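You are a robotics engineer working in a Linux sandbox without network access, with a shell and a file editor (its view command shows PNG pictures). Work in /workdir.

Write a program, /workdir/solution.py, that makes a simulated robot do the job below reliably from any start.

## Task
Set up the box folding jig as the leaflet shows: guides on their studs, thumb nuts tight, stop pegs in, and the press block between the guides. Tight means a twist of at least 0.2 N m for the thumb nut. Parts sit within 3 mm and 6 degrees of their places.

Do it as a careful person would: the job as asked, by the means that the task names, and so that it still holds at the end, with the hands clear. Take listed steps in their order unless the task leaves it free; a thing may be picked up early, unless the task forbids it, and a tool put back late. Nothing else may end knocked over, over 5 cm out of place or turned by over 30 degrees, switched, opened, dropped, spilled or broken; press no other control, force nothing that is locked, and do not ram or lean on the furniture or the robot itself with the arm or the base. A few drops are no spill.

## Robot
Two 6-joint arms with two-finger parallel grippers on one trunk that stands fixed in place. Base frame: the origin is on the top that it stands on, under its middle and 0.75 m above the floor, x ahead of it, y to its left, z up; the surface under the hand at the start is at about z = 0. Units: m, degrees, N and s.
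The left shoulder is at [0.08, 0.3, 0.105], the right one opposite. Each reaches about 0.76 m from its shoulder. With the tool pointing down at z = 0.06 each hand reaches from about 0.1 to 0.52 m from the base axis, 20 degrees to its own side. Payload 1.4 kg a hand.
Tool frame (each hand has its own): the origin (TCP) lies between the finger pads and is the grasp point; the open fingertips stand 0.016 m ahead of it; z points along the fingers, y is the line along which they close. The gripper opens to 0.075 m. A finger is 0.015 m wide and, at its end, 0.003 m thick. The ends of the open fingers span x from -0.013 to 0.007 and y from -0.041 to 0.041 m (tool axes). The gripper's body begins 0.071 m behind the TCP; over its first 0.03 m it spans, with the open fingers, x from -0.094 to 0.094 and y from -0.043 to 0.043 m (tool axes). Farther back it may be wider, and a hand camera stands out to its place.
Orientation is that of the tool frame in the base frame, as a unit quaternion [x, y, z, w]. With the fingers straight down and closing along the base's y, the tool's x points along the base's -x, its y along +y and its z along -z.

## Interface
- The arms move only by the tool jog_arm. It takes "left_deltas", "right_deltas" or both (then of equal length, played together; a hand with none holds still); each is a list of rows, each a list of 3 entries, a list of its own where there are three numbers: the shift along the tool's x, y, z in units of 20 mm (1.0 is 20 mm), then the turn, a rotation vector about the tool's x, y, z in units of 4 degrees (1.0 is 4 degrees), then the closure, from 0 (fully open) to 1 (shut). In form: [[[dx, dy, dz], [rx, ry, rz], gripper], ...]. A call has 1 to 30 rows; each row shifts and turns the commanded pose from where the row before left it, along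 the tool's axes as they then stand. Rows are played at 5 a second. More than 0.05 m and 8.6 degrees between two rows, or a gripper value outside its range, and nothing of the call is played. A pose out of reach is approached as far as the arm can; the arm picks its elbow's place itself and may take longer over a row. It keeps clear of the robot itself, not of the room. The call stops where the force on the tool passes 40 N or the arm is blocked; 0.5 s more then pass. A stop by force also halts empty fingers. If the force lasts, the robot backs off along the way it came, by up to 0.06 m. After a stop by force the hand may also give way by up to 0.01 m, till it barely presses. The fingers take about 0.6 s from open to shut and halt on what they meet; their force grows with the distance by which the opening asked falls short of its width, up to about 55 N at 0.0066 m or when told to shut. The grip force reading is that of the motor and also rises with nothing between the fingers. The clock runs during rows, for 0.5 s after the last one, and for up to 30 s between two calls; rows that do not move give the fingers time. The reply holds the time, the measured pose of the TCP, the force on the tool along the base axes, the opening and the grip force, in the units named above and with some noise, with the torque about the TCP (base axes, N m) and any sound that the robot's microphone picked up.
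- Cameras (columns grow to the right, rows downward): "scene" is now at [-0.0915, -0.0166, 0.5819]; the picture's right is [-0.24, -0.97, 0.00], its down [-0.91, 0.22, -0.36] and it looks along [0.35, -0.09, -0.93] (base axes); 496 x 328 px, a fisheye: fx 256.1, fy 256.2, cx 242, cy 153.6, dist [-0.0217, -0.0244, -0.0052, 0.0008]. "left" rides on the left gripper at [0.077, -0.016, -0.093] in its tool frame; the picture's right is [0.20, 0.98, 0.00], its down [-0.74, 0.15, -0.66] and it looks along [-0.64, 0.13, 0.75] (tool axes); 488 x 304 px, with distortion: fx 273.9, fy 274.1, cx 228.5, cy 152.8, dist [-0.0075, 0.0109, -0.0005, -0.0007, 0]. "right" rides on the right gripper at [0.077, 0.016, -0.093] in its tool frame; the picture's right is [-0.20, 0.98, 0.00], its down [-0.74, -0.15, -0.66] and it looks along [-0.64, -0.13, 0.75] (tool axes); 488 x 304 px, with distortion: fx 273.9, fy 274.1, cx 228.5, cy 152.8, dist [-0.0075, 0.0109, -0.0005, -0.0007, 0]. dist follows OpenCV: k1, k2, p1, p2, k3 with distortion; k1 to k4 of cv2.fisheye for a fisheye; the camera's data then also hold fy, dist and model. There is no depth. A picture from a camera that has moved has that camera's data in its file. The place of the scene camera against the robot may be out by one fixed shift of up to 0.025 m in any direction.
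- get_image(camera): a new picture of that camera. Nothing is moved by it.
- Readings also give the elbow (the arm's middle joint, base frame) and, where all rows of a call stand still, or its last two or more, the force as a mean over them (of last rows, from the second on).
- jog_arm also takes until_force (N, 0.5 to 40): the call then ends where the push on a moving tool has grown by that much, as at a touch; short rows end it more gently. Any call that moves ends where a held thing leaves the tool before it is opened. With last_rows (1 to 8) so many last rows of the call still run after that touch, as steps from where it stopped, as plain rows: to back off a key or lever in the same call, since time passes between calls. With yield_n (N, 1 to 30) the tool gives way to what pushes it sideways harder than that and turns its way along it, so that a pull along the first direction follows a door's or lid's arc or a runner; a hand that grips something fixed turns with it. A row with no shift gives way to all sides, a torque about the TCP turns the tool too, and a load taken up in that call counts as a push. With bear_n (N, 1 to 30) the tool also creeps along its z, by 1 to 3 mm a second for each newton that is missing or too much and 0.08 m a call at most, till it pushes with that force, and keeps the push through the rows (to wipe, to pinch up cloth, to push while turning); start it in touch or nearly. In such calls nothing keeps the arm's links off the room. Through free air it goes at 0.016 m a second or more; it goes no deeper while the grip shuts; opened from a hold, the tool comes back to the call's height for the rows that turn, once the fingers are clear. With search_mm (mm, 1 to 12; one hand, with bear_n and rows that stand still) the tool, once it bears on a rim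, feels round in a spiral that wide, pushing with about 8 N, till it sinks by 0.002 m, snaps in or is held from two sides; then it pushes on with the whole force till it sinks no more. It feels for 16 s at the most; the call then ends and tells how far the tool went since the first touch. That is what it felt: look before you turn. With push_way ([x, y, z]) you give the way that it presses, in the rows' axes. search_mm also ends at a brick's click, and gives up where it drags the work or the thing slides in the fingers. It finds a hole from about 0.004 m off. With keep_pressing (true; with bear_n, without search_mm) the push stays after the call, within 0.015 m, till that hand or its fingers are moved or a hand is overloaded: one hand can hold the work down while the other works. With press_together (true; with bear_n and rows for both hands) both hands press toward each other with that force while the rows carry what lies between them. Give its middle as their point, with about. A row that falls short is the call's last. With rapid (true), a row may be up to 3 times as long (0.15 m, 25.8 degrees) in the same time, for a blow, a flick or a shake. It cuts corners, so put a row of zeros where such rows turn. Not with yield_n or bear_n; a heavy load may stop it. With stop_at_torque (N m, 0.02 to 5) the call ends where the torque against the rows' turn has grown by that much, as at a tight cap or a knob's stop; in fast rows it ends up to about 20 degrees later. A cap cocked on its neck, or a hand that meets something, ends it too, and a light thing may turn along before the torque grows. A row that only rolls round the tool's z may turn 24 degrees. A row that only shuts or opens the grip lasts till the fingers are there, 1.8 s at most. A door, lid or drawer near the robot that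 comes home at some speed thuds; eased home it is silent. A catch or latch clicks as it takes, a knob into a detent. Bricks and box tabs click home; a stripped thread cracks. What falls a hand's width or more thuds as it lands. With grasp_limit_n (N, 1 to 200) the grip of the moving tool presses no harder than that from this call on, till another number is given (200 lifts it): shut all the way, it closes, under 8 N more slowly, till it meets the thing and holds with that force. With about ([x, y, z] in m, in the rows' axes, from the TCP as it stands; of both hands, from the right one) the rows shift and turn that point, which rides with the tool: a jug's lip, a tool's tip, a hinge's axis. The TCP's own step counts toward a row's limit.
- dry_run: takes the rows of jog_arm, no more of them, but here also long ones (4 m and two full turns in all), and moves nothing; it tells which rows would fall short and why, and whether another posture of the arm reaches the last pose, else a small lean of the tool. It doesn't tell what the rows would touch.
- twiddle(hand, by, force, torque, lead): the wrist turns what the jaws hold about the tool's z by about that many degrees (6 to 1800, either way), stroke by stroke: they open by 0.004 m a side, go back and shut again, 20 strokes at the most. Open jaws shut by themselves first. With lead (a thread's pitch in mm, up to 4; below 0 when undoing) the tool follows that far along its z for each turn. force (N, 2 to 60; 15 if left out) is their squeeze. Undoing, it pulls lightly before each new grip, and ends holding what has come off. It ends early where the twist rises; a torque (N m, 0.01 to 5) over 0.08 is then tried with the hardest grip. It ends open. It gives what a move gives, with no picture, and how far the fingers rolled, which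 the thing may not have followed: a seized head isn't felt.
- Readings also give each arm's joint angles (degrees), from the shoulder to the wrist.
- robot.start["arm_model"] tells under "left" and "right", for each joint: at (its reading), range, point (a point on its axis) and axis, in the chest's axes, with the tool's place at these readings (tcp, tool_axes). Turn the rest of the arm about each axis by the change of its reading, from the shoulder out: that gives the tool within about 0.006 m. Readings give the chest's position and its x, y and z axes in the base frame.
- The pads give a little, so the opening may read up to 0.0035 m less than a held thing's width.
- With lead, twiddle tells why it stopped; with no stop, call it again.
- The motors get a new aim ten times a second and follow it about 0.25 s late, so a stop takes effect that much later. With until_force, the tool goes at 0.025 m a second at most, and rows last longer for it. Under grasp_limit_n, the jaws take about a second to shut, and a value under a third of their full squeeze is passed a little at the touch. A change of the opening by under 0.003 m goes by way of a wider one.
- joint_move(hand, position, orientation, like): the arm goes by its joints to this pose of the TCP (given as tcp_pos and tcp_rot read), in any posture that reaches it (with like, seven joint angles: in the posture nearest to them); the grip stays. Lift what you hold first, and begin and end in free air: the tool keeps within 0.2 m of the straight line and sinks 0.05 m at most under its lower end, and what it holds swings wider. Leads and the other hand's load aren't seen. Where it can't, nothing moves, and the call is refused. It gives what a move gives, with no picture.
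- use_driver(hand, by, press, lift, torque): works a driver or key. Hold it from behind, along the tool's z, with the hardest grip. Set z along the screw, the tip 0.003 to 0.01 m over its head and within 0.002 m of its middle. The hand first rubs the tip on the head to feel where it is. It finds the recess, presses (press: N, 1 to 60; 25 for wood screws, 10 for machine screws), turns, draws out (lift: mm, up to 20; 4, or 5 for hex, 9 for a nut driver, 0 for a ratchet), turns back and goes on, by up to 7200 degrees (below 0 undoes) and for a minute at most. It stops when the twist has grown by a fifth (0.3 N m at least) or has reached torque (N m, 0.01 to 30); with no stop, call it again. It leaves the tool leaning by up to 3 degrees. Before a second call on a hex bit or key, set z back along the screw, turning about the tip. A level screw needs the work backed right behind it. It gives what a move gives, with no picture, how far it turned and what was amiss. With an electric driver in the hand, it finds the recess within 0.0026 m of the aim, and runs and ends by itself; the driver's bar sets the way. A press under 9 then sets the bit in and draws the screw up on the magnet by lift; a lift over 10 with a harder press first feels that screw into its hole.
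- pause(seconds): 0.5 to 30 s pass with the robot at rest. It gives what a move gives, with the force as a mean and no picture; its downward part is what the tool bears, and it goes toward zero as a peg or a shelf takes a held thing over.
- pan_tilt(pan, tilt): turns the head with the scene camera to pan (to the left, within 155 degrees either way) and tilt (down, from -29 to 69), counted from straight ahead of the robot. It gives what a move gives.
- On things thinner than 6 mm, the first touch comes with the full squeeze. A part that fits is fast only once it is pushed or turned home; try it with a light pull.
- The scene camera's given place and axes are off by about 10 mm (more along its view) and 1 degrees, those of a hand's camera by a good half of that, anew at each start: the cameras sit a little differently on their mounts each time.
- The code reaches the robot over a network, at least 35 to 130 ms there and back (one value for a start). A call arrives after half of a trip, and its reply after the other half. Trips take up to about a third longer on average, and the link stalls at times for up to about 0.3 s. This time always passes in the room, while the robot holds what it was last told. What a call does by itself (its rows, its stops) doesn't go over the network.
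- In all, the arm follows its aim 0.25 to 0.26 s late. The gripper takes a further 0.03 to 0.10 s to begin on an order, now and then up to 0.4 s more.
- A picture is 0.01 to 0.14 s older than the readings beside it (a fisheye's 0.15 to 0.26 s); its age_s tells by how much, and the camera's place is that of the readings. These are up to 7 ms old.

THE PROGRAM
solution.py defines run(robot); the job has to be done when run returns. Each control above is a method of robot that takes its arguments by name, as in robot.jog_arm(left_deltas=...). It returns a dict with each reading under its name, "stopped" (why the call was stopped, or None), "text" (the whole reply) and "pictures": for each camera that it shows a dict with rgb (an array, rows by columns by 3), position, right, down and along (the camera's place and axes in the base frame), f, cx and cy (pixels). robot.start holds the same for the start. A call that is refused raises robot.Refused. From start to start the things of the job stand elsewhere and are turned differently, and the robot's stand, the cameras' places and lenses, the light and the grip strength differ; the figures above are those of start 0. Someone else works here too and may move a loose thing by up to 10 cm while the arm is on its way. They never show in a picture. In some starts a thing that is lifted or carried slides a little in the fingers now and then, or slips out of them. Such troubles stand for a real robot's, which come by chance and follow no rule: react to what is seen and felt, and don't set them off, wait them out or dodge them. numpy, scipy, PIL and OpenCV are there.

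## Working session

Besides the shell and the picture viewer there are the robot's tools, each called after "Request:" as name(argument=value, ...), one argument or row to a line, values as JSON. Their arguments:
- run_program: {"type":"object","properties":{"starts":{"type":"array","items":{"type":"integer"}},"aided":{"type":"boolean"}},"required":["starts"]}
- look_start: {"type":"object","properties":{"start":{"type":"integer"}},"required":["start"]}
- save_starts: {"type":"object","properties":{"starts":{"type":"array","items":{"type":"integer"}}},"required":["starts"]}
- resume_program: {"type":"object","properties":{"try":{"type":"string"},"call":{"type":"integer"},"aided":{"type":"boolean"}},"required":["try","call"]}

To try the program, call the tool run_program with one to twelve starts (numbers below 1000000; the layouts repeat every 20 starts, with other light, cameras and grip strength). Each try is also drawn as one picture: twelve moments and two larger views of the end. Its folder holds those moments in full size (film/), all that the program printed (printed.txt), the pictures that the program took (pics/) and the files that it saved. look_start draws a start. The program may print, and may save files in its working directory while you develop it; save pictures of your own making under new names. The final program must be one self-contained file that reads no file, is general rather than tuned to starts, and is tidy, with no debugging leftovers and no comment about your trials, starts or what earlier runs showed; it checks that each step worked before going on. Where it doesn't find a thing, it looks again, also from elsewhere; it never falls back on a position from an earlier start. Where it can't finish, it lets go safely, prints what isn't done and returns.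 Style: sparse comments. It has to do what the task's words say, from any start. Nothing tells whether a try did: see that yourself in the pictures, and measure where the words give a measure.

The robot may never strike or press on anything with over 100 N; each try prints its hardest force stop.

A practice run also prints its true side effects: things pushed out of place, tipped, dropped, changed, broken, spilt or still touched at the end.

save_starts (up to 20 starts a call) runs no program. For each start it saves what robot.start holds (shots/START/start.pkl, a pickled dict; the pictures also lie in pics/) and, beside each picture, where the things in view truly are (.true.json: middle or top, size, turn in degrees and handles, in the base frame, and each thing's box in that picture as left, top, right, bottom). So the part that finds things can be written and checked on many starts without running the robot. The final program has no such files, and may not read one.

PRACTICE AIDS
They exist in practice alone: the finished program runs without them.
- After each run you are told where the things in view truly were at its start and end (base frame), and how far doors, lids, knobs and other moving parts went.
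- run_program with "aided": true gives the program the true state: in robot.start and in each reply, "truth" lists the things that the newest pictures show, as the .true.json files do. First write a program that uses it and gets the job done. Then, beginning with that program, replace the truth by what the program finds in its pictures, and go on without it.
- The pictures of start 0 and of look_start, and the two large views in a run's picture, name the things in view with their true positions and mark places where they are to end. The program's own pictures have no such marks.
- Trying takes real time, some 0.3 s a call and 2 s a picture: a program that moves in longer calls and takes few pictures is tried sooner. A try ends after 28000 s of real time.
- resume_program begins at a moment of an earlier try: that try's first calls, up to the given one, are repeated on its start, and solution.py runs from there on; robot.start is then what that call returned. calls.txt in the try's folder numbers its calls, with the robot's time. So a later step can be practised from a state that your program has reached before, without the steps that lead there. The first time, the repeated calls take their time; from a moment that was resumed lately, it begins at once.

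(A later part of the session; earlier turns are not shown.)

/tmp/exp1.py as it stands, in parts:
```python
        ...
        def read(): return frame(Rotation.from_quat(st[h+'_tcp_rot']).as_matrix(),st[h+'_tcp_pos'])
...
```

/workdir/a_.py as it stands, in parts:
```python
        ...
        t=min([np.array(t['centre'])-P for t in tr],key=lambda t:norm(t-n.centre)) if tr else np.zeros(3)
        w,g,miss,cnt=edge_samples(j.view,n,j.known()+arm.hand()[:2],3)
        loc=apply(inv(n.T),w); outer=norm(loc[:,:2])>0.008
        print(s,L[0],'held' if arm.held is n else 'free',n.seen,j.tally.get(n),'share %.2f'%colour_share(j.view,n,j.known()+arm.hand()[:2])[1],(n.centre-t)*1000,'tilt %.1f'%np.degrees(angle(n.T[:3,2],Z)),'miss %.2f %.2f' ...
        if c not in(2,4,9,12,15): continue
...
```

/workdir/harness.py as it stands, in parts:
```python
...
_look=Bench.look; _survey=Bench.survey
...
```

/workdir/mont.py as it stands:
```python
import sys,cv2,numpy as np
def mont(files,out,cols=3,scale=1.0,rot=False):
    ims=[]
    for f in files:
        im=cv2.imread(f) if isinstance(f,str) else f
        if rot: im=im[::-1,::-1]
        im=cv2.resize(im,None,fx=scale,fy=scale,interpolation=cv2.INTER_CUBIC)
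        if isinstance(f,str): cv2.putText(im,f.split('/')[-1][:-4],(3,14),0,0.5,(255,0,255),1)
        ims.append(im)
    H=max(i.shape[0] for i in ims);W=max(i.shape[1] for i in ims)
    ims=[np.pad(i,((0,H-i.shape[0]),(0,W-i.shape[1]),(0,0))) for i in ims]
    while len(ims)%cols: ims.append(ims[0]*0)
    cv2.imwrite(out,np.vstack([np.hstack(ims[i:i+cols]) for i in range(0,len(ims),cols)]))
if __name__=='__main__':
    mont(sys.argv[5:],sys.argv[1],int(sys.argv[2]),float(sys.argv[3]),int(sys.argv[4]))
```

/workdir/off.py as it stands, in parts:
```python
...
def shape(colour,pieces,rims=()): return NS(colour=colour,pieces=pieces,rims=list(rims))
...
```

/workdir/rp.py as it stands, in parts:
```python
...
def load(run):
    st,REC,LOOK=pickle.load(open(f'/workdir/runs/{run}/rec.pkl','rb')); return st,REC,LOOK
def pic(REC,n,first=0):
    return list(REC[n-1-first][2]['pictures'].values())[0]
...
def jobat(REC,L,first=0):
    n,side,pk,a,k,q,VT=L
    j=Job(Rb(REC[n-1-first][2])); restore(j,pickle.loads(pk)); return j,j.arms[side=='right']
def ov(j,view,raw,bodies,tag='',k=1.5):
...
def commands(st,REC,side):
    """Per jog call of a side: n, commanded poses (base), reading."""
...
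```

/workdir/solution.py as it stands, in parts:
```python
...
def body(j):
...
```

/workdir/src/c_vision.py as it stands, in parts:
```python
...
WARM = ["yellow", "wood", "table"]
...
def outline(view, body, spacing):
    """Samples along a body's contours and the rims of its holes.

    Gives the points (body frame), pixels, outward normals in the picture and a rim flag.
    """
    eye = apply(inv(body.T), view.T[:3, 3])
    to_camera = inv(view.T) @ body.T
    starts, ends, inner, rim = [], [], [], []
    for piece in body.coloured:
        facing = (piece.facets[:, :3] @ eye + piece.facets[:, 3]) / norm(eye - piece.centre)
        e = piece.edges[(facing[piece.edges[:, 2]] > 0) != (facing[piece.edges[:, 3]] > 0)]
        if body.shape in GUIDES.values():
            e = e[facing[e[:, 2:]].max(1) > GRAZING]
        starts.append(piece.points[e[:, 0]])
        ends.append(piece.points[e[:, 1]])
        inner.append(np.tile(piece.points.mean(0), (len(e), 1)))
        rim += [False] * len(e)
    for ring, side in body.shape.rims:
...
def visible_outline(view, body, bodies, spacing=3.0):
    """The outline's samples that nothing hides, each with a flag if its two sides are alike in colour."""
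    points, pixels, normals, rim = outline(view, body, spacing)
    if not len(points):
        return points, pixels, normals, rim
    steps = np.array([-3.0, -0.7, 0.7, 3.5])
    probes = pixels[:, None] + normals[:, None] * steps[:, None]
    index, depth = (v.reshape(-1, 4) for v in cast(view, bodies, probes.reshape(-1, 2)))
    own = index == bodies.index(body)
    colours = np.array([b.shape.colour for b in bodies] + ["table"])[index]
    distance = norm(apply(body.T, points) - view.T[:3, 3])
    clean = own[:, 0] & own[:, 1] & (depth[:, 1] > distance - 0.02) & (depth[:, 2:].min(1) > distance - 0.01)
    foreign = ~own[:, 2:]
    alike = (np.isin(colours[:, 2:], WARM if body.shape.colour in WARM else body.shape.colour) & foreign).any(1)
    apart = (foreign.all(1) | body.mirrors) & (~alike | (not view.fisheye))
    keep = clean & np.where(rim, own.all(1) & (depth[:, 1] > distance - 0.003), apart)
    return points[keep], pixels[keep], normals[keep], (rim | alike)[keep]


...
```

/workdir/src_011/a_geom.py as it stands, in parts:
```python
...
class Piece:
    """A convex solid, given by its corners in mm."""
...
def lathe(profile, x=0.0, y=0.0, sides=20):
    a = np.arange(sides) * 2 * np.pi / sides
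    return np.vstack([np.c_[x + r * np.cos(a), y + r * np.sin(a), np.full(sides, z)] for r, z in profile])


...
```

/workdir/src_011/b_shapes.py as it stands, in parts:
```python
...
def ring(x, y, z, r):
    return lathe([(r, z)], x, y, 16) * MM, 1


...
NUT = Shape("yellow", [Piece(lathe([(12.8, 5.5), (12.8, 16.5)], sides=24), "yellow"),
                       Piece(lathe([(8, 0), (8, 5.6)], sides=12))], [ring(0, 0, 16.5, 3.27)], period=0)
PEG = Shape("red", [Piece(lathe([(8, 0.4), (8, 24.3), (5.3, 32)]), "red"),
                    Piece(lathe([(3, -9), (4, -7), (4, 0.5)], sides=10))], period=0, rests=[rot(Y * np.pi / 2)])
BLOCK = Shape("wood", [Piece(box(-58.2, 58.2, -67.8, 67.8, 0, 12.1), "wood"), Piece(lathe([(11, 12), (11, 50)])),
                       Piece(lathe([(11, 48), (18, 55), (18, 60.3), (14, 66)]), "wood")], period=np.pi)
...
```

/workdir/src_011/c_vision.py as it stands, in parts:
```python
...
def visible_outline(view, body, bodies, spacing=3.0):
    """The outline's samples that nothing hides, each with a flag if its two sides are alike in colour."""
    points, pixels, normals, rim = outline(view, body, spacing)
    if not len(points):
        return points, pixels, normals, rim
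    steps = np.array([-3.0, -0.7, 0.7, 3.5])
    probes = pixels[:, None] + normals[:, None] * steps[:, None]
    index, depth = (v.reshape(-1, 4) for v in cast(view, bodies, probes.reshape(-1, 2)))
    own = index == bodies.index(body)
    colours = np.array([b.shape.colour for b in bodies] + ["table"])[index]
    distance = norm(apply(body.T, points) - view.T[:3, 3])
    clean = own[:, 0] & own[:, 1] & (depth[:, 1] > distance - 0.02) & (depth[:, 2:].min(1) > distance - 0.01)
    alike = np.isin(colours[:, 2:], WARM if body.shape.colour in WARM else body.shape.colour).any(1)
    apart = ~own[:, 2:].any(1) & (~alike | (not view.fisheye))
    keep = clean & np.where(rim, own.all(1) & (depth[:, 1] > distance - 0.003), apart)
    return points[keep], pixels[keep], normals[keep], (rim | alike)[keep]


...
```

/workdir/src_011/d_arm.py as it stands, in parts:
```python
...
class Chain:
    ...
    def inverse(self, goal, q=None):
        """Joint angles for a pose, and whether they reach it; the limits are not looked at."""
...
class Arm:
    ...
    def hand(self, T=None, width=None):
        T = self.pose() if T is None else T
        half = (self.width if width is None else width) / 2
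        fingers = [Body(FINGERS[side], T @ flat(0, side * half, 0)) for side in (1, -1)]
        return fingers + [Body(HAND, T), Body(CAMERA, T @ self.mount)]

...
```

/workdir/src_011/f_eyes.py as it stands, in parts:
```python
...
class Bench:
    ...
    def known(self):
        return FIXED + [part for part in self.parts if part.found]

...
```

View /tmp/m.png

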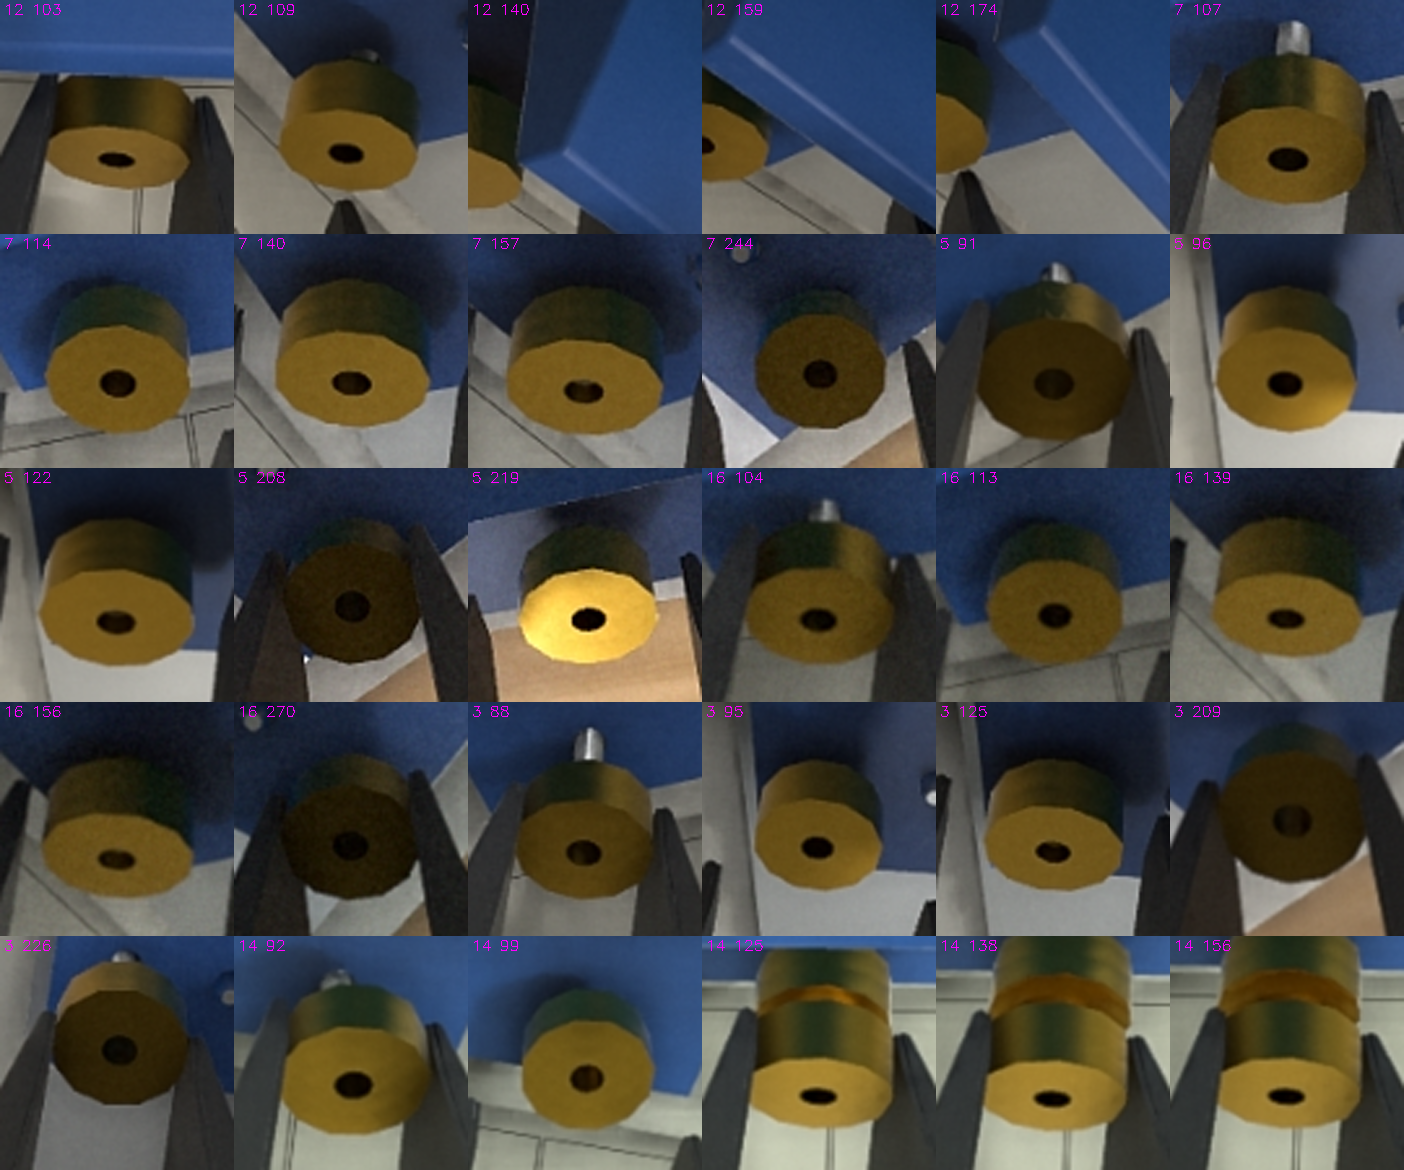

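```bash
cd /workdir; python - <<'E'
p='src/b_shapes.py'; s=open(p).read()
s=s.replace('''sides=12))], [ring(0, 0, 16.5, 3.27)], period=0)
NUT_FACE = Piece(lathe([(12.6, 16.3), (12.6, 16.5)], sides=24), "yellow")
''','''sides=12))],
            [ring(0, 0, 16.5, 3.27), ring(0, 0, 16.5, 12.8)], period=0)
NUT_FACE = Piece(lathe([(12.6, 16.3), (12.6, 16.5)], sides=24), "yellow")
''')
open(p,'w').write(s)
p='src/c_vision.py'; s=open(p).read()
s=s.replace('''    for piece in body.coloured:
        facing''','''    for piece in (piece for piece in body.shape.pieces if piece.colour):
        facing''')
s=s.replace('''    foreign = ~own[:, 2:]
    alike = (np.isin(colours[:, 2:], WARM if body.shape.colour in WARM else body.shape.colour) & foreign).any(1)
    apart = (foreign.all(1) | body.mirrors) & (~alike | (not view.fisheye))
''','''    alike = np.isin(colours[:, 2:], WARM if body.shape.colour in WARM else body.shape.colour).any(1)
    alike |= body.mirrors & (points[:, 2] < NUT_FACE.points[:, 2].min())
    apart = ~own[:, 2:].any(1) & (~alike | (not view.fisheye))
''')
open(p,'w').write(s)
s=open('a_.py').read()
s=s.replace("w,g,miss,cnt=edge","n.found=True; w,g,miss,cnt=edge").replace("j.tally.get(n),","[int(x) for x in j.tally.get(n,[])],")
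open('a_.py','w').write(s)
E
export OMP_NUM_THREADS=1 OPENBLAS_NUM_THREADS=1; time python a_.py 2>&1 | cut -c1-120
```

```text
/workdir/a_.py:21: RuntimeWarning: All-NaN slice encountered
  print(s,L[0],'held' if arm.held is n else 'free',n.seen,[int(x) for x in j.tally.get(n,[])],'share %.2f'%colour_share(
12 100 held True [59, 54] share 0.99 [ 0.07 -0.66  0.28] tilt 1.4 miss 0.01 -0.06
12 103 held True [55, 49] share 1.00 [ 0.17 -0.46  0.44] tilt 0.7 miss -0.02 -0.04
12 107 free True [67, 65] share 1.00 [ 1.12 -0.26 -0.13] tilt 0.4 miss 0.01 -0.09
12 109 free True [78, 77] share 0.98 [ 0.81 -0.42 -0.2 ] tilt 0.2 miss 0.03 -0.16
12 112 free True [56, 52] share 1.00 [-0.32 -0.34  0.11] tilt 0.2 miss 0.09 0.00
12 119 free True [81, 80] share 0.98 [-1.33  1.31  0.31] tilt 0.3 miss 0.06 -0.11
12 126 free True [80, 78] share 0.99 [-3.21  2.21 -0.15] tilt 0.6 miss 0.07 -0.05
12 133 free True [76, 74] share 0.99 [-3.21  2.99  0.08] tilt 0.4 miss 0.08 -0.06
12 140 free False [] share 0.00 [-13.5   13.    -0.23] tilt 0.0 miss 0.06 -0.09
12 147 free False [] share 0.13 [-13.5   13.    -0.48] tilt 0.0 miss -0.42 -1.64
12 156 free False [] share 0.00 [-13.5   13.     0.25] tilt 0.0 miss 0.45 nan
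12 159 free False [] share 0.06 [-14.5   15.     0.25] tilt 0.0 miss -0.36 0.56
12 166 free False [] share 0.04 [-14.5   15.     0.25] tilt 0.0 miss 0.48 -1.82
12 169 free False [] share 0.11 [-14.5   15.     0.25] tilt 0.0 miss -0.77 -1.62
12 174 free False [] share 0.01 [-14.5   15.     0.25] tilt 0.0 miss -0.56 nan
12 177 free False [] share 0.12 [-14.5   15.     0.25] tilt 0.0 miss 0.19 -0.02
7 105 held True [82, 70] share 1.00 [ 0.07 -0.35  0.85] tilt 0.6 miss 0.04 -0.02
7 107 held True [85, 78] share 1.00 [-0.13  0.57  0.84] tilt 0.8 miss 0.01 -0.05
7 111 held True [84, 80] share 1.00 [-0.63  0.75 -0.02] tilt 0.6 miss 0.06 -0.01
7 114 free True [93, 81] share 1.00 [0.42 0.39 0.44] tilt 0.8 miss 0.03 -0.14
7 116 free True [85, 80] share 0.99 [ 0.2  -0.07 -0.11] tilt 0.4 miss -0.05 -0.10
7 119 free True [95, 95] share 0.98 [ 0.44 -0.01  0.14] tilt 0.4 miss -0.04 -0.14
7 126 free True [95, 92] share 0.98 [ 0.38 -0.07 -0.47] tilt 0.2 miss 0.00 -0.12
7 133 free True [97, 94] share 1.00 [ 0.38 -0.02  0.22] tilt 0.3 miss -0.00 -0.06
7 140 free True [96, 90] share 1.00 [ 0.45  0.15 -0.48] tilt 0.2 miss -0.03 -0.12
7 147 free True [96, 89] share 1.00 [ 0.66 -0.42  0.31] tilt 0.4 miss 0.03 -0.04
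7 150 free True [97, 89] share 1.00 [ 0.65 -0.4   0.25] tilt 0.4 miss 0.01 -0.06
7 157 free True [98, 91] share 1.00 [ 0.66 -0.39  0.28] tilt 0.2 miss 0.03 -0.04
7 239 held True [80, 76] share 0.99 [0.48 0.45 0.66] tilt 0.8 miss -0.02 -0.28
7 241 held True [77, 70] share 0.99 [0.64 0.   1.02] tilt 0.6 miss -0.01 -0.16
7 244 free True [83, 75] share 0.98 [0.93 0.23 1.18] tilt 1.0 miss -0.03 -0.18
7 246 free False [] share 0.05 [0.5  0.   0.25] tilt 0.0 miss 0.07 0.08
5 88 held True [84, 81] share 1.00 [-0.54 -0.05  0.55] tilt 1.0 miss 0.02 -0.15
5 91 held True [83, 75] share 1.00 [0.35 0.02 0.86] tilt 0.6 miss -0.00 -0.16
5 94 free True [89, 80] share 0.99 [-1.03  0.21  1.05] tilt 1.4 miss -0.01 -0.10
5 96 free True [87, 82] share 0.98 [-0.25 -0.27  0.09] tilt 0.2 miss 0.03 0.01
5 98 free True [98, 94] share 0.98 [-0.37 -0.34 -0.02] tilt 0.3 miss 0.07 -0.16
5 105 free True [98, 93] share 0.99 [-0.41 -0.25  0.32] tilt 0.3 miss 0.02 -0.14
5 112 free True [96, 91] share 0.99 [-0.39 -0.16  0.39] tilt 0.4 miss -0.04 -0.13
5 119 free True [96, 89] share 1.00 [-0.38 -0.18  0.64] tilt 0.3 miss 0.03 -0.06
5 122 free True [96, 88] share 1.00 [-0.27 -0.22  0.01] tilt 0.4 miss -0.02 -0.08
5 131 free True [97, 94] share 1.00 [-0.42 -0.36  0.18] tilt 0.1 miss -0.02 -0.06
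5 205 held True [72, 67] share 0.99 [0.56 0.21 1.3 ] tilt 0.9 miss -0.04 -0.07
5 208 held True [73, 68] share 0.98 [0.26 0.4  0.79] tilt 0.6 miss -0.03 -0.22
5 214 free True [77, 69] share 0.99 [0.76 0.29 0.99] tilt 1.6 miss -0.01 -0.14
5 216 free True [77, 74] share 0.99 [ 0.64 -0.1   0.6 ] tilt 0.6 miss -0.02 -0.01
5 219 free True [87, 83] share 0.98 [ 0.68 -0.05  0.62] tilt 0.6 miss 0.06 -0.05
5 226 free True [85, 81] share 1.00 [0.8  0.08 0.82] tilt 0.6 miss 0.08 -0.09
16 101 held True [81, 75] share 0.99 [-0.55 -0.32  0.04] tilt 0.5 miss 0.07 -0.05
16 104 held True [80, 74] share 1.00 [-0.53  0.02  0.64] tilt 1.5 miss 0.00 -0.09
16 108 held True [80, 73] share 0.99 [-0.87 -0.06  1.11] tilt 0.7 miss 0.01 -0.03
16 113 free True [86, 73] share 0.99 [0.24 0.25 0.89] tilt 0.6 miss 0.05 -0.06
16 115 free True [83, 78] share 0.99 [ 0.6  -0.14  0.  ] tilt 0.4 miss -0.03 0.04
16 118 free True [83, 83] share 0.99 [ 0.55 -0.15 -0.06] tilt 0.4 miss -0.01 -0.06
16 125 free True [84, 83] share 0.99 [ 0.62 -0.21 -0.33] tilt 0.3 miss 0.02 -0.05
16 132 free True [85, 82] share 0.99 [ 0.73 -0.25  0.32] tilt 0.5 miss -0.02 -0.14
16 139 free True [85, 77] share 1.00 [ 0.79 -0.41  0.06] tilt 0.4 miss 0.03 -0.06
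16 146 free True [86, 80] share 1.00 [ 0.79 -0.44 -0.21] tilt 0.5 miss 0.05 -0.10
16 153 free True [91, 85] share 1.00 [ 0.71 -0.49  0.17] tilt 0.4 miss -0.01 -0.05
16 156 free True [85, 77] share 1.00 [ 0.76 -0.41  0.12] tilt 0.4 miss 0.03 0.01
16 164 free True [85, 79] share 1.00 [ 0.62 -0.44  0.23] tilt 0.2 miss -0.01 -0.01
16 268 held True [72, 66] share 0.96 [ 0.45 -0.5   1.23] tilt 0.8 miss 0.04 -0.10
16 270 held True [72, 65] share 0.95 [ 0.4  -0.41  0.81] tilt 0.8 miss 0.01 -0.11
16 275 free True [78, 67] share 0.97 [ 0.6  -0.62  1.71] tilt 0.6 miss -0.01 -0.07
3 85 held True [75, 71] share 1.00 [-0.59  0.24  0.57] tilt 0.1 miss -0.01 -0.12
3 88 held True [76, 74] share 1.00 [-0.44 -0.16  0.04] tilt 0.2 miss -0.01 -0.11
3 93 free True [80, 69] share 1.00 [0.4  0.28 0.5 ] tilt 0.4 miss -0.06 -0.16
3 95 free True [80, 74] share 0.99 [ 0.59 -0.25  0.11] tilt 0.3 miss 0.02 -0.13
3 97 free True [84, 81] share 0.98 [ 0.54 -0.28  0.17] tilt 0.4 miss 0.03 -0.10
3 104 free True [84, 80] share 0.98 [ 0.6  -0.14  0.18] tilt 0.4 miss 0.03 -0.11
3 111 free True [84, 80] share 1.00 [ 0.62 -0.15  0.34] tilt 0.5 miss -0.00 -0.09
3 118 free True [82, 78] share 1.00 [ 0.65 -0.21 -0.4 ] tilt 0.3 miss 0.04 -0.08
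3 125 free True [84, 81] share 1.00 [ 0.72 -0.34 -0.04] tilt 0.4 miss 0.05 0.03
3 132 free True [84, 80] share 1.00 [-0.31 -0.38  0.13] tilt 0.1 miss -0.02 -0.08
3 206 held False [53, 12] share 0.84 [-0.39 -0.23  5.57] tilt 0.6 miss 0.34 -0.41
3 209 held False [59, 23] share 0.69 [-1.19  0.45  7.58] tilt 0.0 miss 0.02 -0.49
3 210 held True [79, 77] share 0.98 [-1.    0.3   1.08] tilt 3.9 miss -0.06 -0.08
3 213 held False [64, 20] share 0.66 [-0.82 -0.05  7.14] tilt 0.9 miss -0.05 0.02
3 219 free True [82, 77] share 1.00 [-0.1   0.52  0.5 ] tilt 0.2 miss 0.02 -0.08
3 222 free True [91, 87] share 1.00 [-0.22  0.61  0.72] tilt 0.1 miss 0.04 -0.09
14 89 held True [79, 77] share 1.00 [-0.04 -0.32  0.71] tilt 0.4 miss 0.00 -0.09
14 92 held True [80, 79] share 1.00 [-0.71 -0.08  0.62] tilt 1.1 miss -0.02 -0.07
14 96 held True [80, 80] share 0.99 [ 0.07 -0.14  0.53] tilt 0.7 miss -0.04 -0.07
14 99 free True [83, 77] share 1.00 [ 0.61 -0.17  0.05] tilt 0.2 miss -0.00 -0.09
14 101 free False [] share 0.65 [2.74 0.41 6.76] tilt 4.2 miss -0.51 -1.94
14 104 free False [] share 0.52 [ 1.67 -0.45  9.02] tilt 4.4 miss -0.10 1.27
14 119 held True [65, 64] share 0.99 [ 0.18 -0.35 -0.22] tilt 0.2 miss 0.04 -0.02
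14 122 held True [62, 58] share 1.00 [0.6  0.29 0.  ] tilt 0.5 miss 0.00 -0.01
14 125 held True [63, 59] share 1.00 [-0.13  0.12  0.13] tilt 0.4 miss 0.02 0.01
14 128 held True [65, 63] share 1.00 [-0.13 -0.73  0.4 ] tilt 0.5 miss 0.05 -0.02
14 133 held True [65, 63] share 1.00 [ 0.3  -0.77  0.26] tilt 0.2 miss 0.04 -0.02
14 138 held True [66, 64] share 1.00 [-0.48 -0.81  0.33] tilt 0.6 miss 0.05 -0.03
14 144 held True [66, 63] share 1.00 [-0.15  0.11  0.33] tilt 0.6 miss 0.06 -0.01
14 152 held True [66, 62] share 1.00 [-0.43 -0.55  0.3 ] tilt 0.2 miss 0.06 -0.01
14 156 held True [65, 61] share 1.00 [0.22 0.44 0.47] tilt 0.4 miss 0.05 -0.02
14 160 held True [65, 61] share 1.00 [-0.09  0.06  0.39] tilt 0.5 miss 0.05 -0.02
real	0m39.331s
user	0m38.904s
sys	0m0.380s
```

View /tmp/m.png

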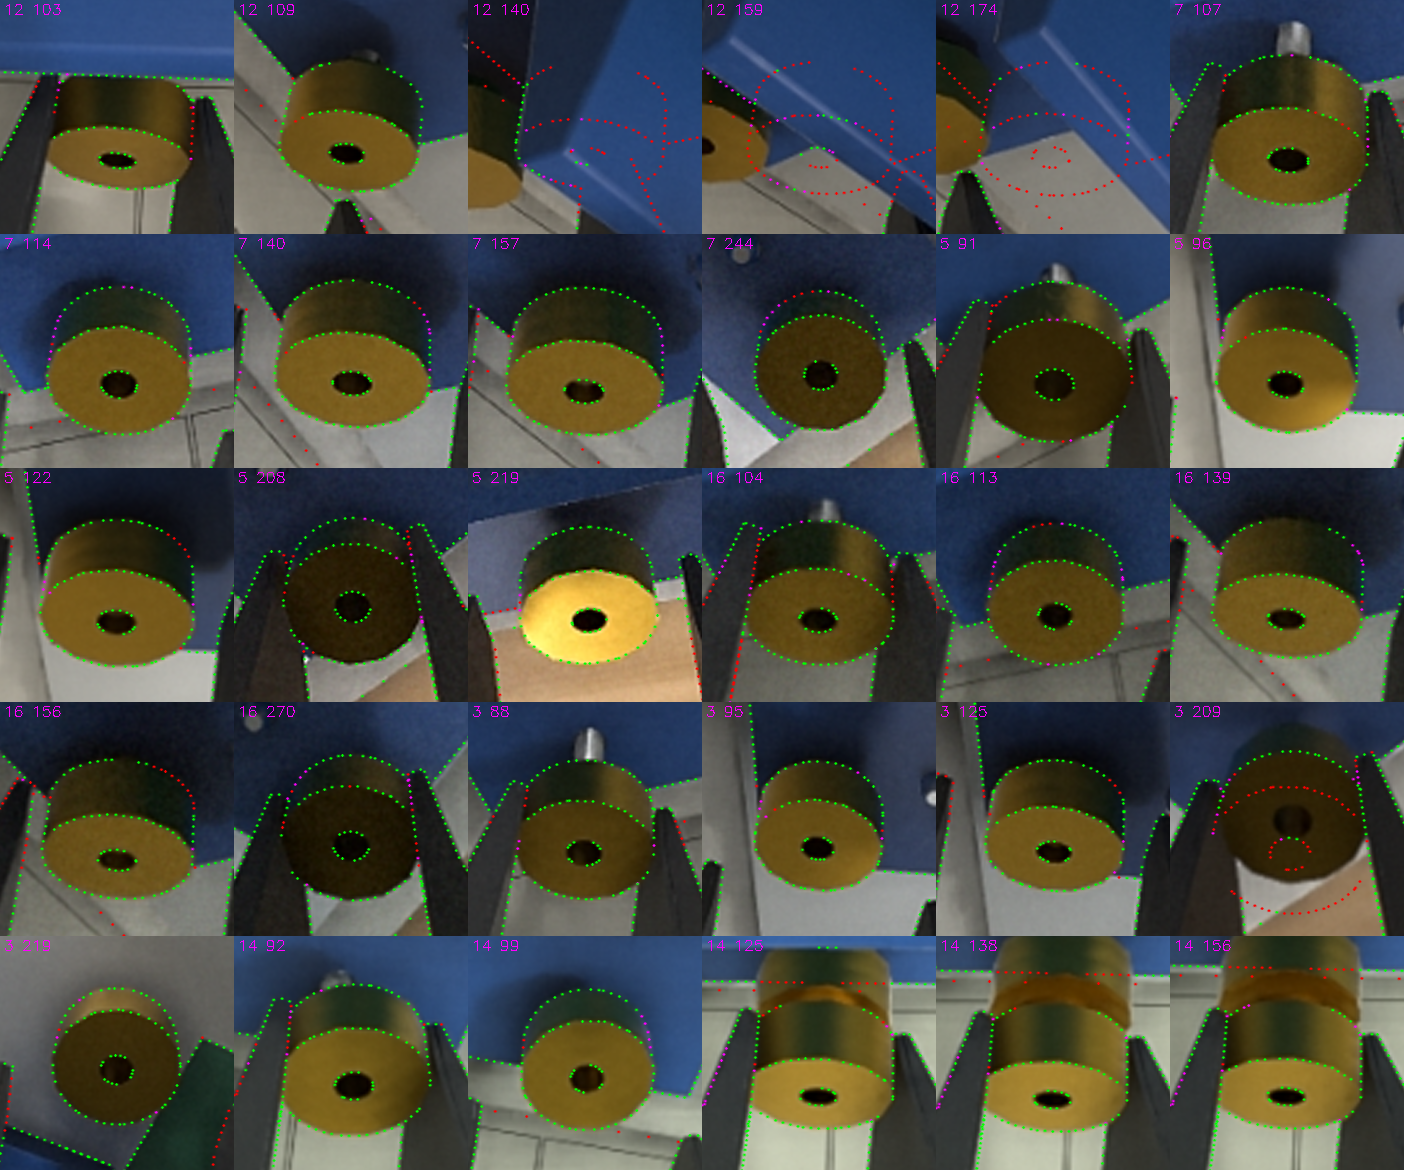

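```bash
cd /workdir; cat > a_.py <<'E'
from rp import *
ims=[]
for s,ns in ((7,(246,249,256)),(14,(101,)),(16,(277,280)),(5,(233,)),(12,(140,147))):
    st,REC,LOOK=load('011_start%d'%s)
    for L in LOOK:
        if L[0] not in ns: continue
        j,arm=jobat(REC,L)
        a=tuple({j.parts[p]:c for p,c in x.items()} if isinstance(x,dict) else x for x in L[3])
        harness._look(j,arm,*a,**L[4])
        print(s,L[0],[(b.name,int(t[1]),int(t[0])) for b,t in j.tally.items()])
        ims.append(ov(j,j.view,pic(REC,L[0])['rgb'],j.known()+arm.hand()[:2],'%d %d'%(s,L[0]),1.0))
mont(ims,'/tmp/m.png',3)
E
export OMP_NUM_THREADS=1 OPENBLAS_NUM_THREADS=1; time python a_.py 2>&1 | cut -c1-160; sed -n '/^\[244 /,/^\[262 /p' runs/011_start7/log.txt | cut -c1-200
```

```text
7 246 [('mat', 34, 48), ('board', 46, 46), ('plate', 10, 10), ('blue guide', 82, 93), ('yellow guide', 0, 0)]
14 101 [('mat', 8, 8), ('board', 0, 43), ('plate', 11, 11), ('blue guide', 99, 119), ('yellow guide', 0, 0)]
16 277 [('mat', 36, 47), ('board', 47, 47), ('plate', 8, 10), ('blue guide', 80, 91), ('yellow guide', 0, 0), ('stop peg', 0, 0)]
5 233 [('mat', 29, 29), ('board', 29, 31), ('plate', 11, 11), ('blue guide', 96, 114), ('yellow guide', 0, 0), ('thumb nut', 74, 78)]
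12 140 [('mat', 12, 113), ('board', 23, 70), ('plate', 0, 0), ('blue guide', 1, 159), ('yellow guide', 0, 0)]
12 147 [('mat', 0, 123), ('board', 24, 66), ('plate', 0, 0), ('blue guide', 0, 172), ('yellow guide', 0, 0), ('thumb nut', 5, 14)]
[244 483s r1346]   look right [ 0.32  0.11 -0.13  0.02 -0.01  0.09] mat 71/77 board 31/31 plate 10/10 blue 103/107 nut 46/68 LOST stop peg
[244 483s r1346] put near thumb nut True [ 0.51  0.46  0.95  1.28 -0.18  0.03]
[244 483s r1347] sweep right 0.405 [166.1 -49.9]
[246 486s r1352]   look right [ 0.71 -1.55  0.86 -0.18  0.02 -0.01] mat 34/48 board 46/46 plate 10/10 blue 82/93 LOST stop peg
[246 486s r1352] nut False 34 34 ([-115.0, 0.0, 42.0], -118.0, 0)
[248 488s r1356]   look right [-0.19 -0.68  0.29 -0.1  -0.08  0.02] mat 34/64 board 37/37 plate 8/10 blue 84/113 LOST stop peg
[248 488s r1356] nut False 34 34 ([-115.0, 0.0, 42.0], -118.0, 0)
[249 492s r1370] turned 215.6 [-2.6 -3.9 -0.3] [-0.05  0.01  0.1 ] 0.0249 ([-115.0, 0.0, 41.0], 27.0, 0)
[250 496s r1375] back [ 1.19  0.49  1.17  0.09 -0.19 -0.74] ([-115.0, 0.0, 41.0], 26.0, 0)
[251 501s r1390] turned 214.6 [-2.1 -3.8  0.5] [-0.04 -0.02  0.08] 0.0249 ([-115.0, 0.0, 41.0], 175.0, 0)
[252 505s r1396] back [ 0.99  0.66  0.19  0.   -0.07 -0.61] ([-115.0, 0.0, 41.0], 176.0, 0)
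[253 509s r1410] turned 214.9 [-2.1 -3.4 -0.4] [-0.07 -0.02  0.03] 0.0249 ([-115.0, 0.0, 40.0], -35.0, 0)
[254 513s r1416] back [ 0.58  0.06  0.59  0.   -0.07 -0.61] ([-115.0, 0.0, 40.0], -35.0, 0)
[255 513s r1417]   look right [ 0.56 -1.01  0.78 -0.11 -0.08 -0.08] mat 41/70 board 39/39 plate 10/10 blue 82/114 LOST stop peg
[255 513s r1417] nut False 32.21 32.21 ([-115.0, 0.0, 40.0], -35.0, 0)
[256 517s r1429] turned 214.8 [-2.5 -4.7  0.2] [-0.11  0.    0.11] 0.0246 ([-115.0, 0.0, 40.0], 114.0, 0)
[257 522s r1435] back [ 0.28 -0.75  0.68  0.06 -0.1  -0.75] ([-115.0, 0.0, 40.0], 114.0, 0)
[258 526s r1449] turned 214.5 [-2.4 -4.  -0.7] [-0.06 -0.01  0.04] 0.0246 ([-115.0, 0.0, 39.0], -94.0, 0)
[259 530s r1456] back [ 0.92  0.2  -0.43 -0.01  0.12 -0.5 ] ([-115.0, 0.0, 39.0], -94.0, 0)
[260 534s r1469] turned 215.1 [-2.6 -3.5  0.3] [-0.01 -0.02  0.08] 0.0249 ([-115.0, 0.0, 38.0], 56.0, 0)
[261 538s r1475] back [ 0.38 -0.07  0.89 -0.04  0.03 -0.73] ([-115.0, 0.0, 38.0], 56.0, 0)
[262 538s r1476]   look right [ 0.21 -0.83  0.87 -0.08 -0.07 -0.03] mat 38/70 board 39/39 plate 8/10 blue 91/126 LOST stop peg
real	0m1.584s
user	0m1.399s
sys	0m0.167s
```

View /tmp/m.png

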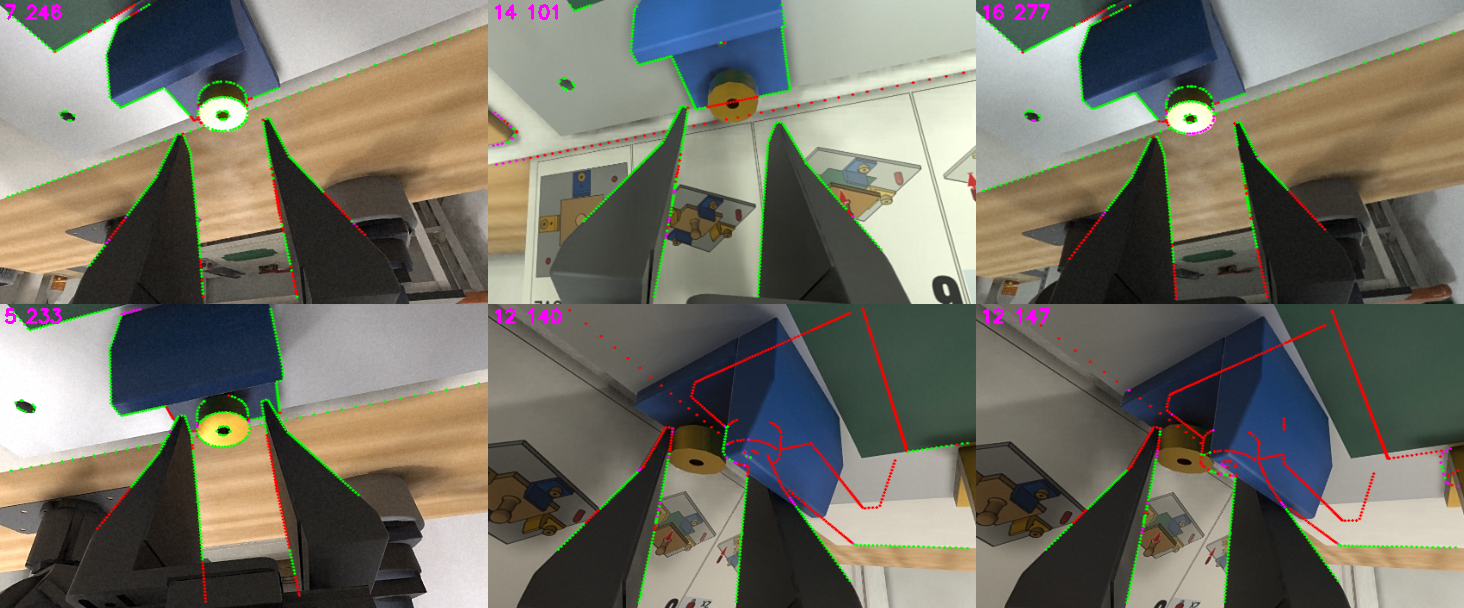

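```bash
cd /workdir; cat > a_.py <<'E'
from rp import *
st,REC,LOOK=load('011_start12')
for side in ('left','right'):
    chain,out=commands(st,REC,side)
    if side=='left': print(np.degrees(chain.limits).T)
    for n,Ts,q,o,k in out:
        qc=chain.inverse(Ts[-1],q)[0]
        d=np.degrees(q-qc)
        if np.degrees(q[2])<48 and (np.abs(d).max()>2.4 or n%4==0): print(side,n,np.degrees(qc).round(0),d.round(1))
E
export OMP_NUM_THREADS=1 OPENBLAS_NUM_THREADS=1; python a_.py 2>&1 | cut -c1-160 | head -70; grep -n "sweep" runs/011_start*/log.txt | cut -c1-120
```

```text
[[-148.  -88.    2.  -88.    2. -118.]
 [ 173.  118.  175.   88.  178.  118.]]
left 44 [ 40.  45.  47.  75.  80. -51.] [ 0.2  0.3 -0.3  0.1  0.1 -0.1]
left 68 [ 52.  47.  46.  74. 100.  50.] [-0.   1.   0.2 -0.  -0.   0.3]
left 72 [ 52.  50.  46.  74. 100.  49.] [ 0.1 -1.5  0.4 -0.1 -0.1 -0. ]
left 76 [  74.   59.   35.   76.  107. -109.] [ 0.   0.7 -0.8 -0.4  0.1  0. ]
left 84 [  74.   63.   34.   75.  107. -104.] [ 0.  -1.1  1.2 -1.1  0.2 -0.2]
left 87 [  74.   66.   20.   84.  107. -104.] [ 0.  -0.7  4.4 -1.4  0.1 -0.1]
left 88 [  74.   64.   30.   80.  107. -104.] [ 0.  -0.6  1.   0.   0.1  0. ]
left 89 [  74.   65.   22.   85.  107. -104.] [ 0.  -1.   3.5 -0.9  0.  -0.2]
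left 108 [ 39.  59.  25.  86. 112.  78.] [-0.1 -1.3  2.8 -6.1 -0.1 -0.5]
left 110 [ 40.  62.  24.  87. 113.  79.] [ 0.  -1.6  0.9 -6.2  0.2 -0.8]
left 111 [ 40.  61.  25.  86. 113.  79.] [ 0.  -1.9  1.7 -5.9  0.3 -0.1]
left 113 [ 33.  60.  30.  82.  67. -77.] [ 0.6 -4.4  2.9 -5.9 -1.   1.2]
left 114 [ 39.  60.  28.  84. 112.  78.] [-0.1 -1.2  3.  -2.6 -0.2 -0.7]
left 115 [ 33.  58.  35.  80.  66. -77.] [ 0.3 -2.6  2.6 -3.4  0.9  1.8]
left 116 [ 40.  60.  28.  84. 112.  78.] [-0.2 -0.   1.9 -2.5 -0.1 -0.9]
left 117 [ 33.  58.  35.  80.  66. -77.] [ 0.5 -1.7  2.  -3.8  0.7  1.3]
left 118 [ 40.  59.  29.  84. 112.  78.] [-0.1 -1.4  2.9 -2.6  0.  -1. ]
left 120 [ 33.  60.  31.  82.  67. -77.] [ 0.4 -3.4  2.5 -4.1  0.5  1.5]
left 121 [ 40.  60.  28.  84. 112.  78.] [-0.1 -1.7  2.1 -2.9 -0.1 -0.7]
left 122 [ 33.  58.  35.  80.  67. -77.] [ 0.4 -2.5  0.8 -3.5  0.2  1.2]
left 123 [ 40.  60.  28.  84. 113.  78.] [-0.1 -0.8  1.5 -2.7  0.1 -0.6]
left 124 [ 33.  58.  35.  80.  67. -77.] [ 0.5 -2.2  1.7 -3.8  0.7  1.8]
left 125 [ 40.  60.  28.  84. 112.  78.] [-0.1 -1.8  2.1 -2.7  0.1 -0.7]
left 127 [ 33.  61.  29.  83.  67. -77.] [ 0.2 -4.   2.1 -4.5  0.5  1.3]
left 128 [ 40.  60.  28.  84. 112.  78.] [-0.2 -2.5  3.1 -3.1 -0.2 -1. ]
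left 129 [ 33.  58.  34.  80.  67. -77.] [ 0.3 -2.8  3.1 -4.2  0.7  1.4]
left 130 [ 40.  60.  28.  84. 113.  78.] [-0.2 -1.7  2.2 -3.5 -0.1 -1. ]
left 131 [ 33.  58.  35.  79.  67. -77.] [ 0.6 -3.   2.3 -4.3  0.1  1.7]
left 132 [ 40.  60.  28.  83. 113.  78.] [-0.1 -0.9  2.5 -2.1 -0.  -0.5]
left 134 [ 33.  63.  25.  84.  67. -77.] [ 0.2 -5.2  6.4 -7.1  0.9  1.5]
left 135 [ 40.  61.  27.  84. 113.  78.] [-0.1 -1.6  1.9 -3.4  0.1 -0.9]
left 136 [ 33.  58.  34.  80.  67. -77.] [ 0.5 -3.   3.1 -4.7  0.6  1.8]
left 137 [ 40.  60.  27.  84. 113.  78.] [ 0.   0.1 -0.8 -3.   0.3 -0.8]
left 138 [ 33.  58.  34.  80.  67. -77.] [ 0.6 -2.1  2.  -7.  -0.2  1. ]
left 139 [ 40.  60.  28.  84. 112.  78.] [-0.1 -0.9  1.4 -5.   0.4 -0.6]
left 141 [ 33.  58.  35.  79.  67. -77.] [ 0.5 -2.2  2.3 -6.9  0.6  1.3]
left 142 [ 40.  60.  28.  84. 112.  78.] [-0.1 -1.7  2.9 -5.4  0.1 -0.5]
left 143 [ 33.  58.  35.  79.  67. -77.] [ 0.5 -3.2  3.2 -7.1  0.4  1.2]
left 144 [ 40.  60.  28.  83. 112.  78.] [-0.1 -0.9  2.2 -4.7  0.2 -0.4]
left 145 [ 33.  58.  35.  79.  67. -77.] [ 0.5 -2.2  2.1 -6.8  0.2  1.2]
left 146 [ 40.  60.  29.  83. 112.  78.] [-0.1 -0.8  2.4 -4.7  0.3 -1. ]
left 148 [ 33.  58.  35.  79.  67. -77.] [ 0.4 -2.   2.4 -7.1 -0.1  0.9]
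left 149 [ 40.  60.  29.  83. 112.  78.] [-0.2 -1.   0.8 -4.4  0.1 -0.7]
left 150 [ 33.  58.  35.  79.  67. -77.] [ 0.1 -2.8  2.6 -6.2  1.2  1.1]
left 151 [ 40.  60.  29.  83. 112.  78.] [-0.  -0.2  1.4 -3.7  0.5 -0.4]
left 155 [ 39.  62.  20.  87. 109.  71.] [-0.1 -0.3  0.8 -9.  -0.3 -0.3]
left 160 [ 34.  60.  32.  81.  69. -76.] [-0.3 -3.2  4.2 -4.1  2.7  1.2]
left 161 [ 39.  58.  33.  79. 109.  71.] [ 0.  -0.1  0.  -2.7 -0.6 -0.5]
left 163 [37. 48. 41. 68. 95. 18.] [-0.  -0.3  0.4 -0.   1.3  3.4]
left 165 [ 39.  62.  21.  87. 109.  71.] [-0.1 -1.7  5.3 -8.   0.  -0.4]
left 167 [ 39.  59.  31.  80. 109.  71.] [-0.1 -1.1  1.  -3.2 -0.1  1.2]
left 168 [ 39.  59.  32.  80. 109.  71.] [-0.   0.1 -1.  -2.2 -0.1  0.6]
left 171 [ 35.  50.  39.  69.  84. -17.] [-0.  -1.7  2.3 -2.5  2.7  7. ]
left 173 [ 38.  62.  21.  87. 109.  71.] [ 0.  -0.5  2.2 -9.   0.  -0.6]
left 176 [ 39.  58.  32.  80. 109.  71.] [-0.1 -0.6  1.3 -3.9 -0.   0.9]
left 179 [ 35.  52.  34.  73.  82. -26.] [ 0.1 -3.7  4.7 -4.4  2.3  6.8]
left 181 [ 38.  62.  21.  87. 109.  71.] [-0.1 -1.4  3.9 -8.5  0.1 -0.4]
left 183 [ 39.  58.  32.  80. 109.  71.] [-0.1 -0.7  0.4 -3.  -0.   1. ]
left 184 [ 39.  58.  32.  80. 109.  71.] [-0.2  0.1  0.5 -3.5 -0.3  0.8]
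left 186 [ 34.  60.  30.  82.  69. -76.] [ -0.1  -5.7   9.9 -12.6   5.1  18. ]
runs/011_start12/log.txt:95:[107 176s r382] sweep left 1.093 [  41.85 -108.15]
runs/011_start12/log.txt:146:[154 312s r935] sweep left 0.8264 [  36.06 -107.94]
runs/011_start12/log.txt:155:[164 334s r1002] sweep left 0.8264 [  36.06 -107.94]
runs/011_start12/log.txt:162:[172 348s r1041] sweep left 0.8264 [  36.05 -107.95]
runs/011_start12/log.txt:169:[180 362s r1082] sweep left 0.8264 [  36.04 -107.96]
runs/011_start16/log.txt:109:[113 178s r447] sweep left 0.8264 [  53.73 -114.27]
runs/011_start16/log.txt:192:[193 362s r1023] sweep left 0.405 [  86.19 -135.81]
runs/011_start16/log.txt:235:[233 493s r1372] sweep left 0.405 [  86.14 -135.86]
runs/011_start16/log.txt:274:[275 569s r1526] sweep right 0.405 [168.55 -53.45]
runs/011_start16/log.txt:339:[339 720s r1833] sweep right 0.405 [144.66 -77.34]
runs/011_start3/log.txt:89:[93 149s r330] sweep left 0.405 [  80.59 -135.41]
runs/011_start3/log.txt:148:[149 291s r783] sweep left 0.405 [  92.62 -123.38]
runs/011_start3/log.txt:225:[232 484s r1265] sweep left 0.405 [  54.97 -161.03]
runs/011_start3/log.txt:281:[285 617s r1556] sweep right 0.405 [158.2 -63.8]
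runs/011_start5/log.txt:92:[94 149s r409] sweep left 0.405 [  79.44 -142.56]
runs/011_start5/log.txt:153:[154 282s r805] sweep left 0.405 [  91.36 -124.64]
runs/011_start5/log.txt:213:[214 426s r1202] sweep right 0.405 [179.45 -42.55]
runs/011_start5/log.txt:276:[274 582s r1559] sweep right 0.405 [157.14 -64.86]
runs/011_start7/log.txt:112:[114 178s r468] sweep left 0.405 [  59.28 -120.72]
runs/011_start7/log.txt:183:[183 335s r961] sweep left 0.405 [  85.73 -130.27]
runs/011_start7/log.txt:245:[244 483s r1347] sweep right 0.405 [166.1 -49.9]
runs/011_start7/log.txt:306:[300 626s r1686] sweep right 0.405 [143.38 -78.62]
```

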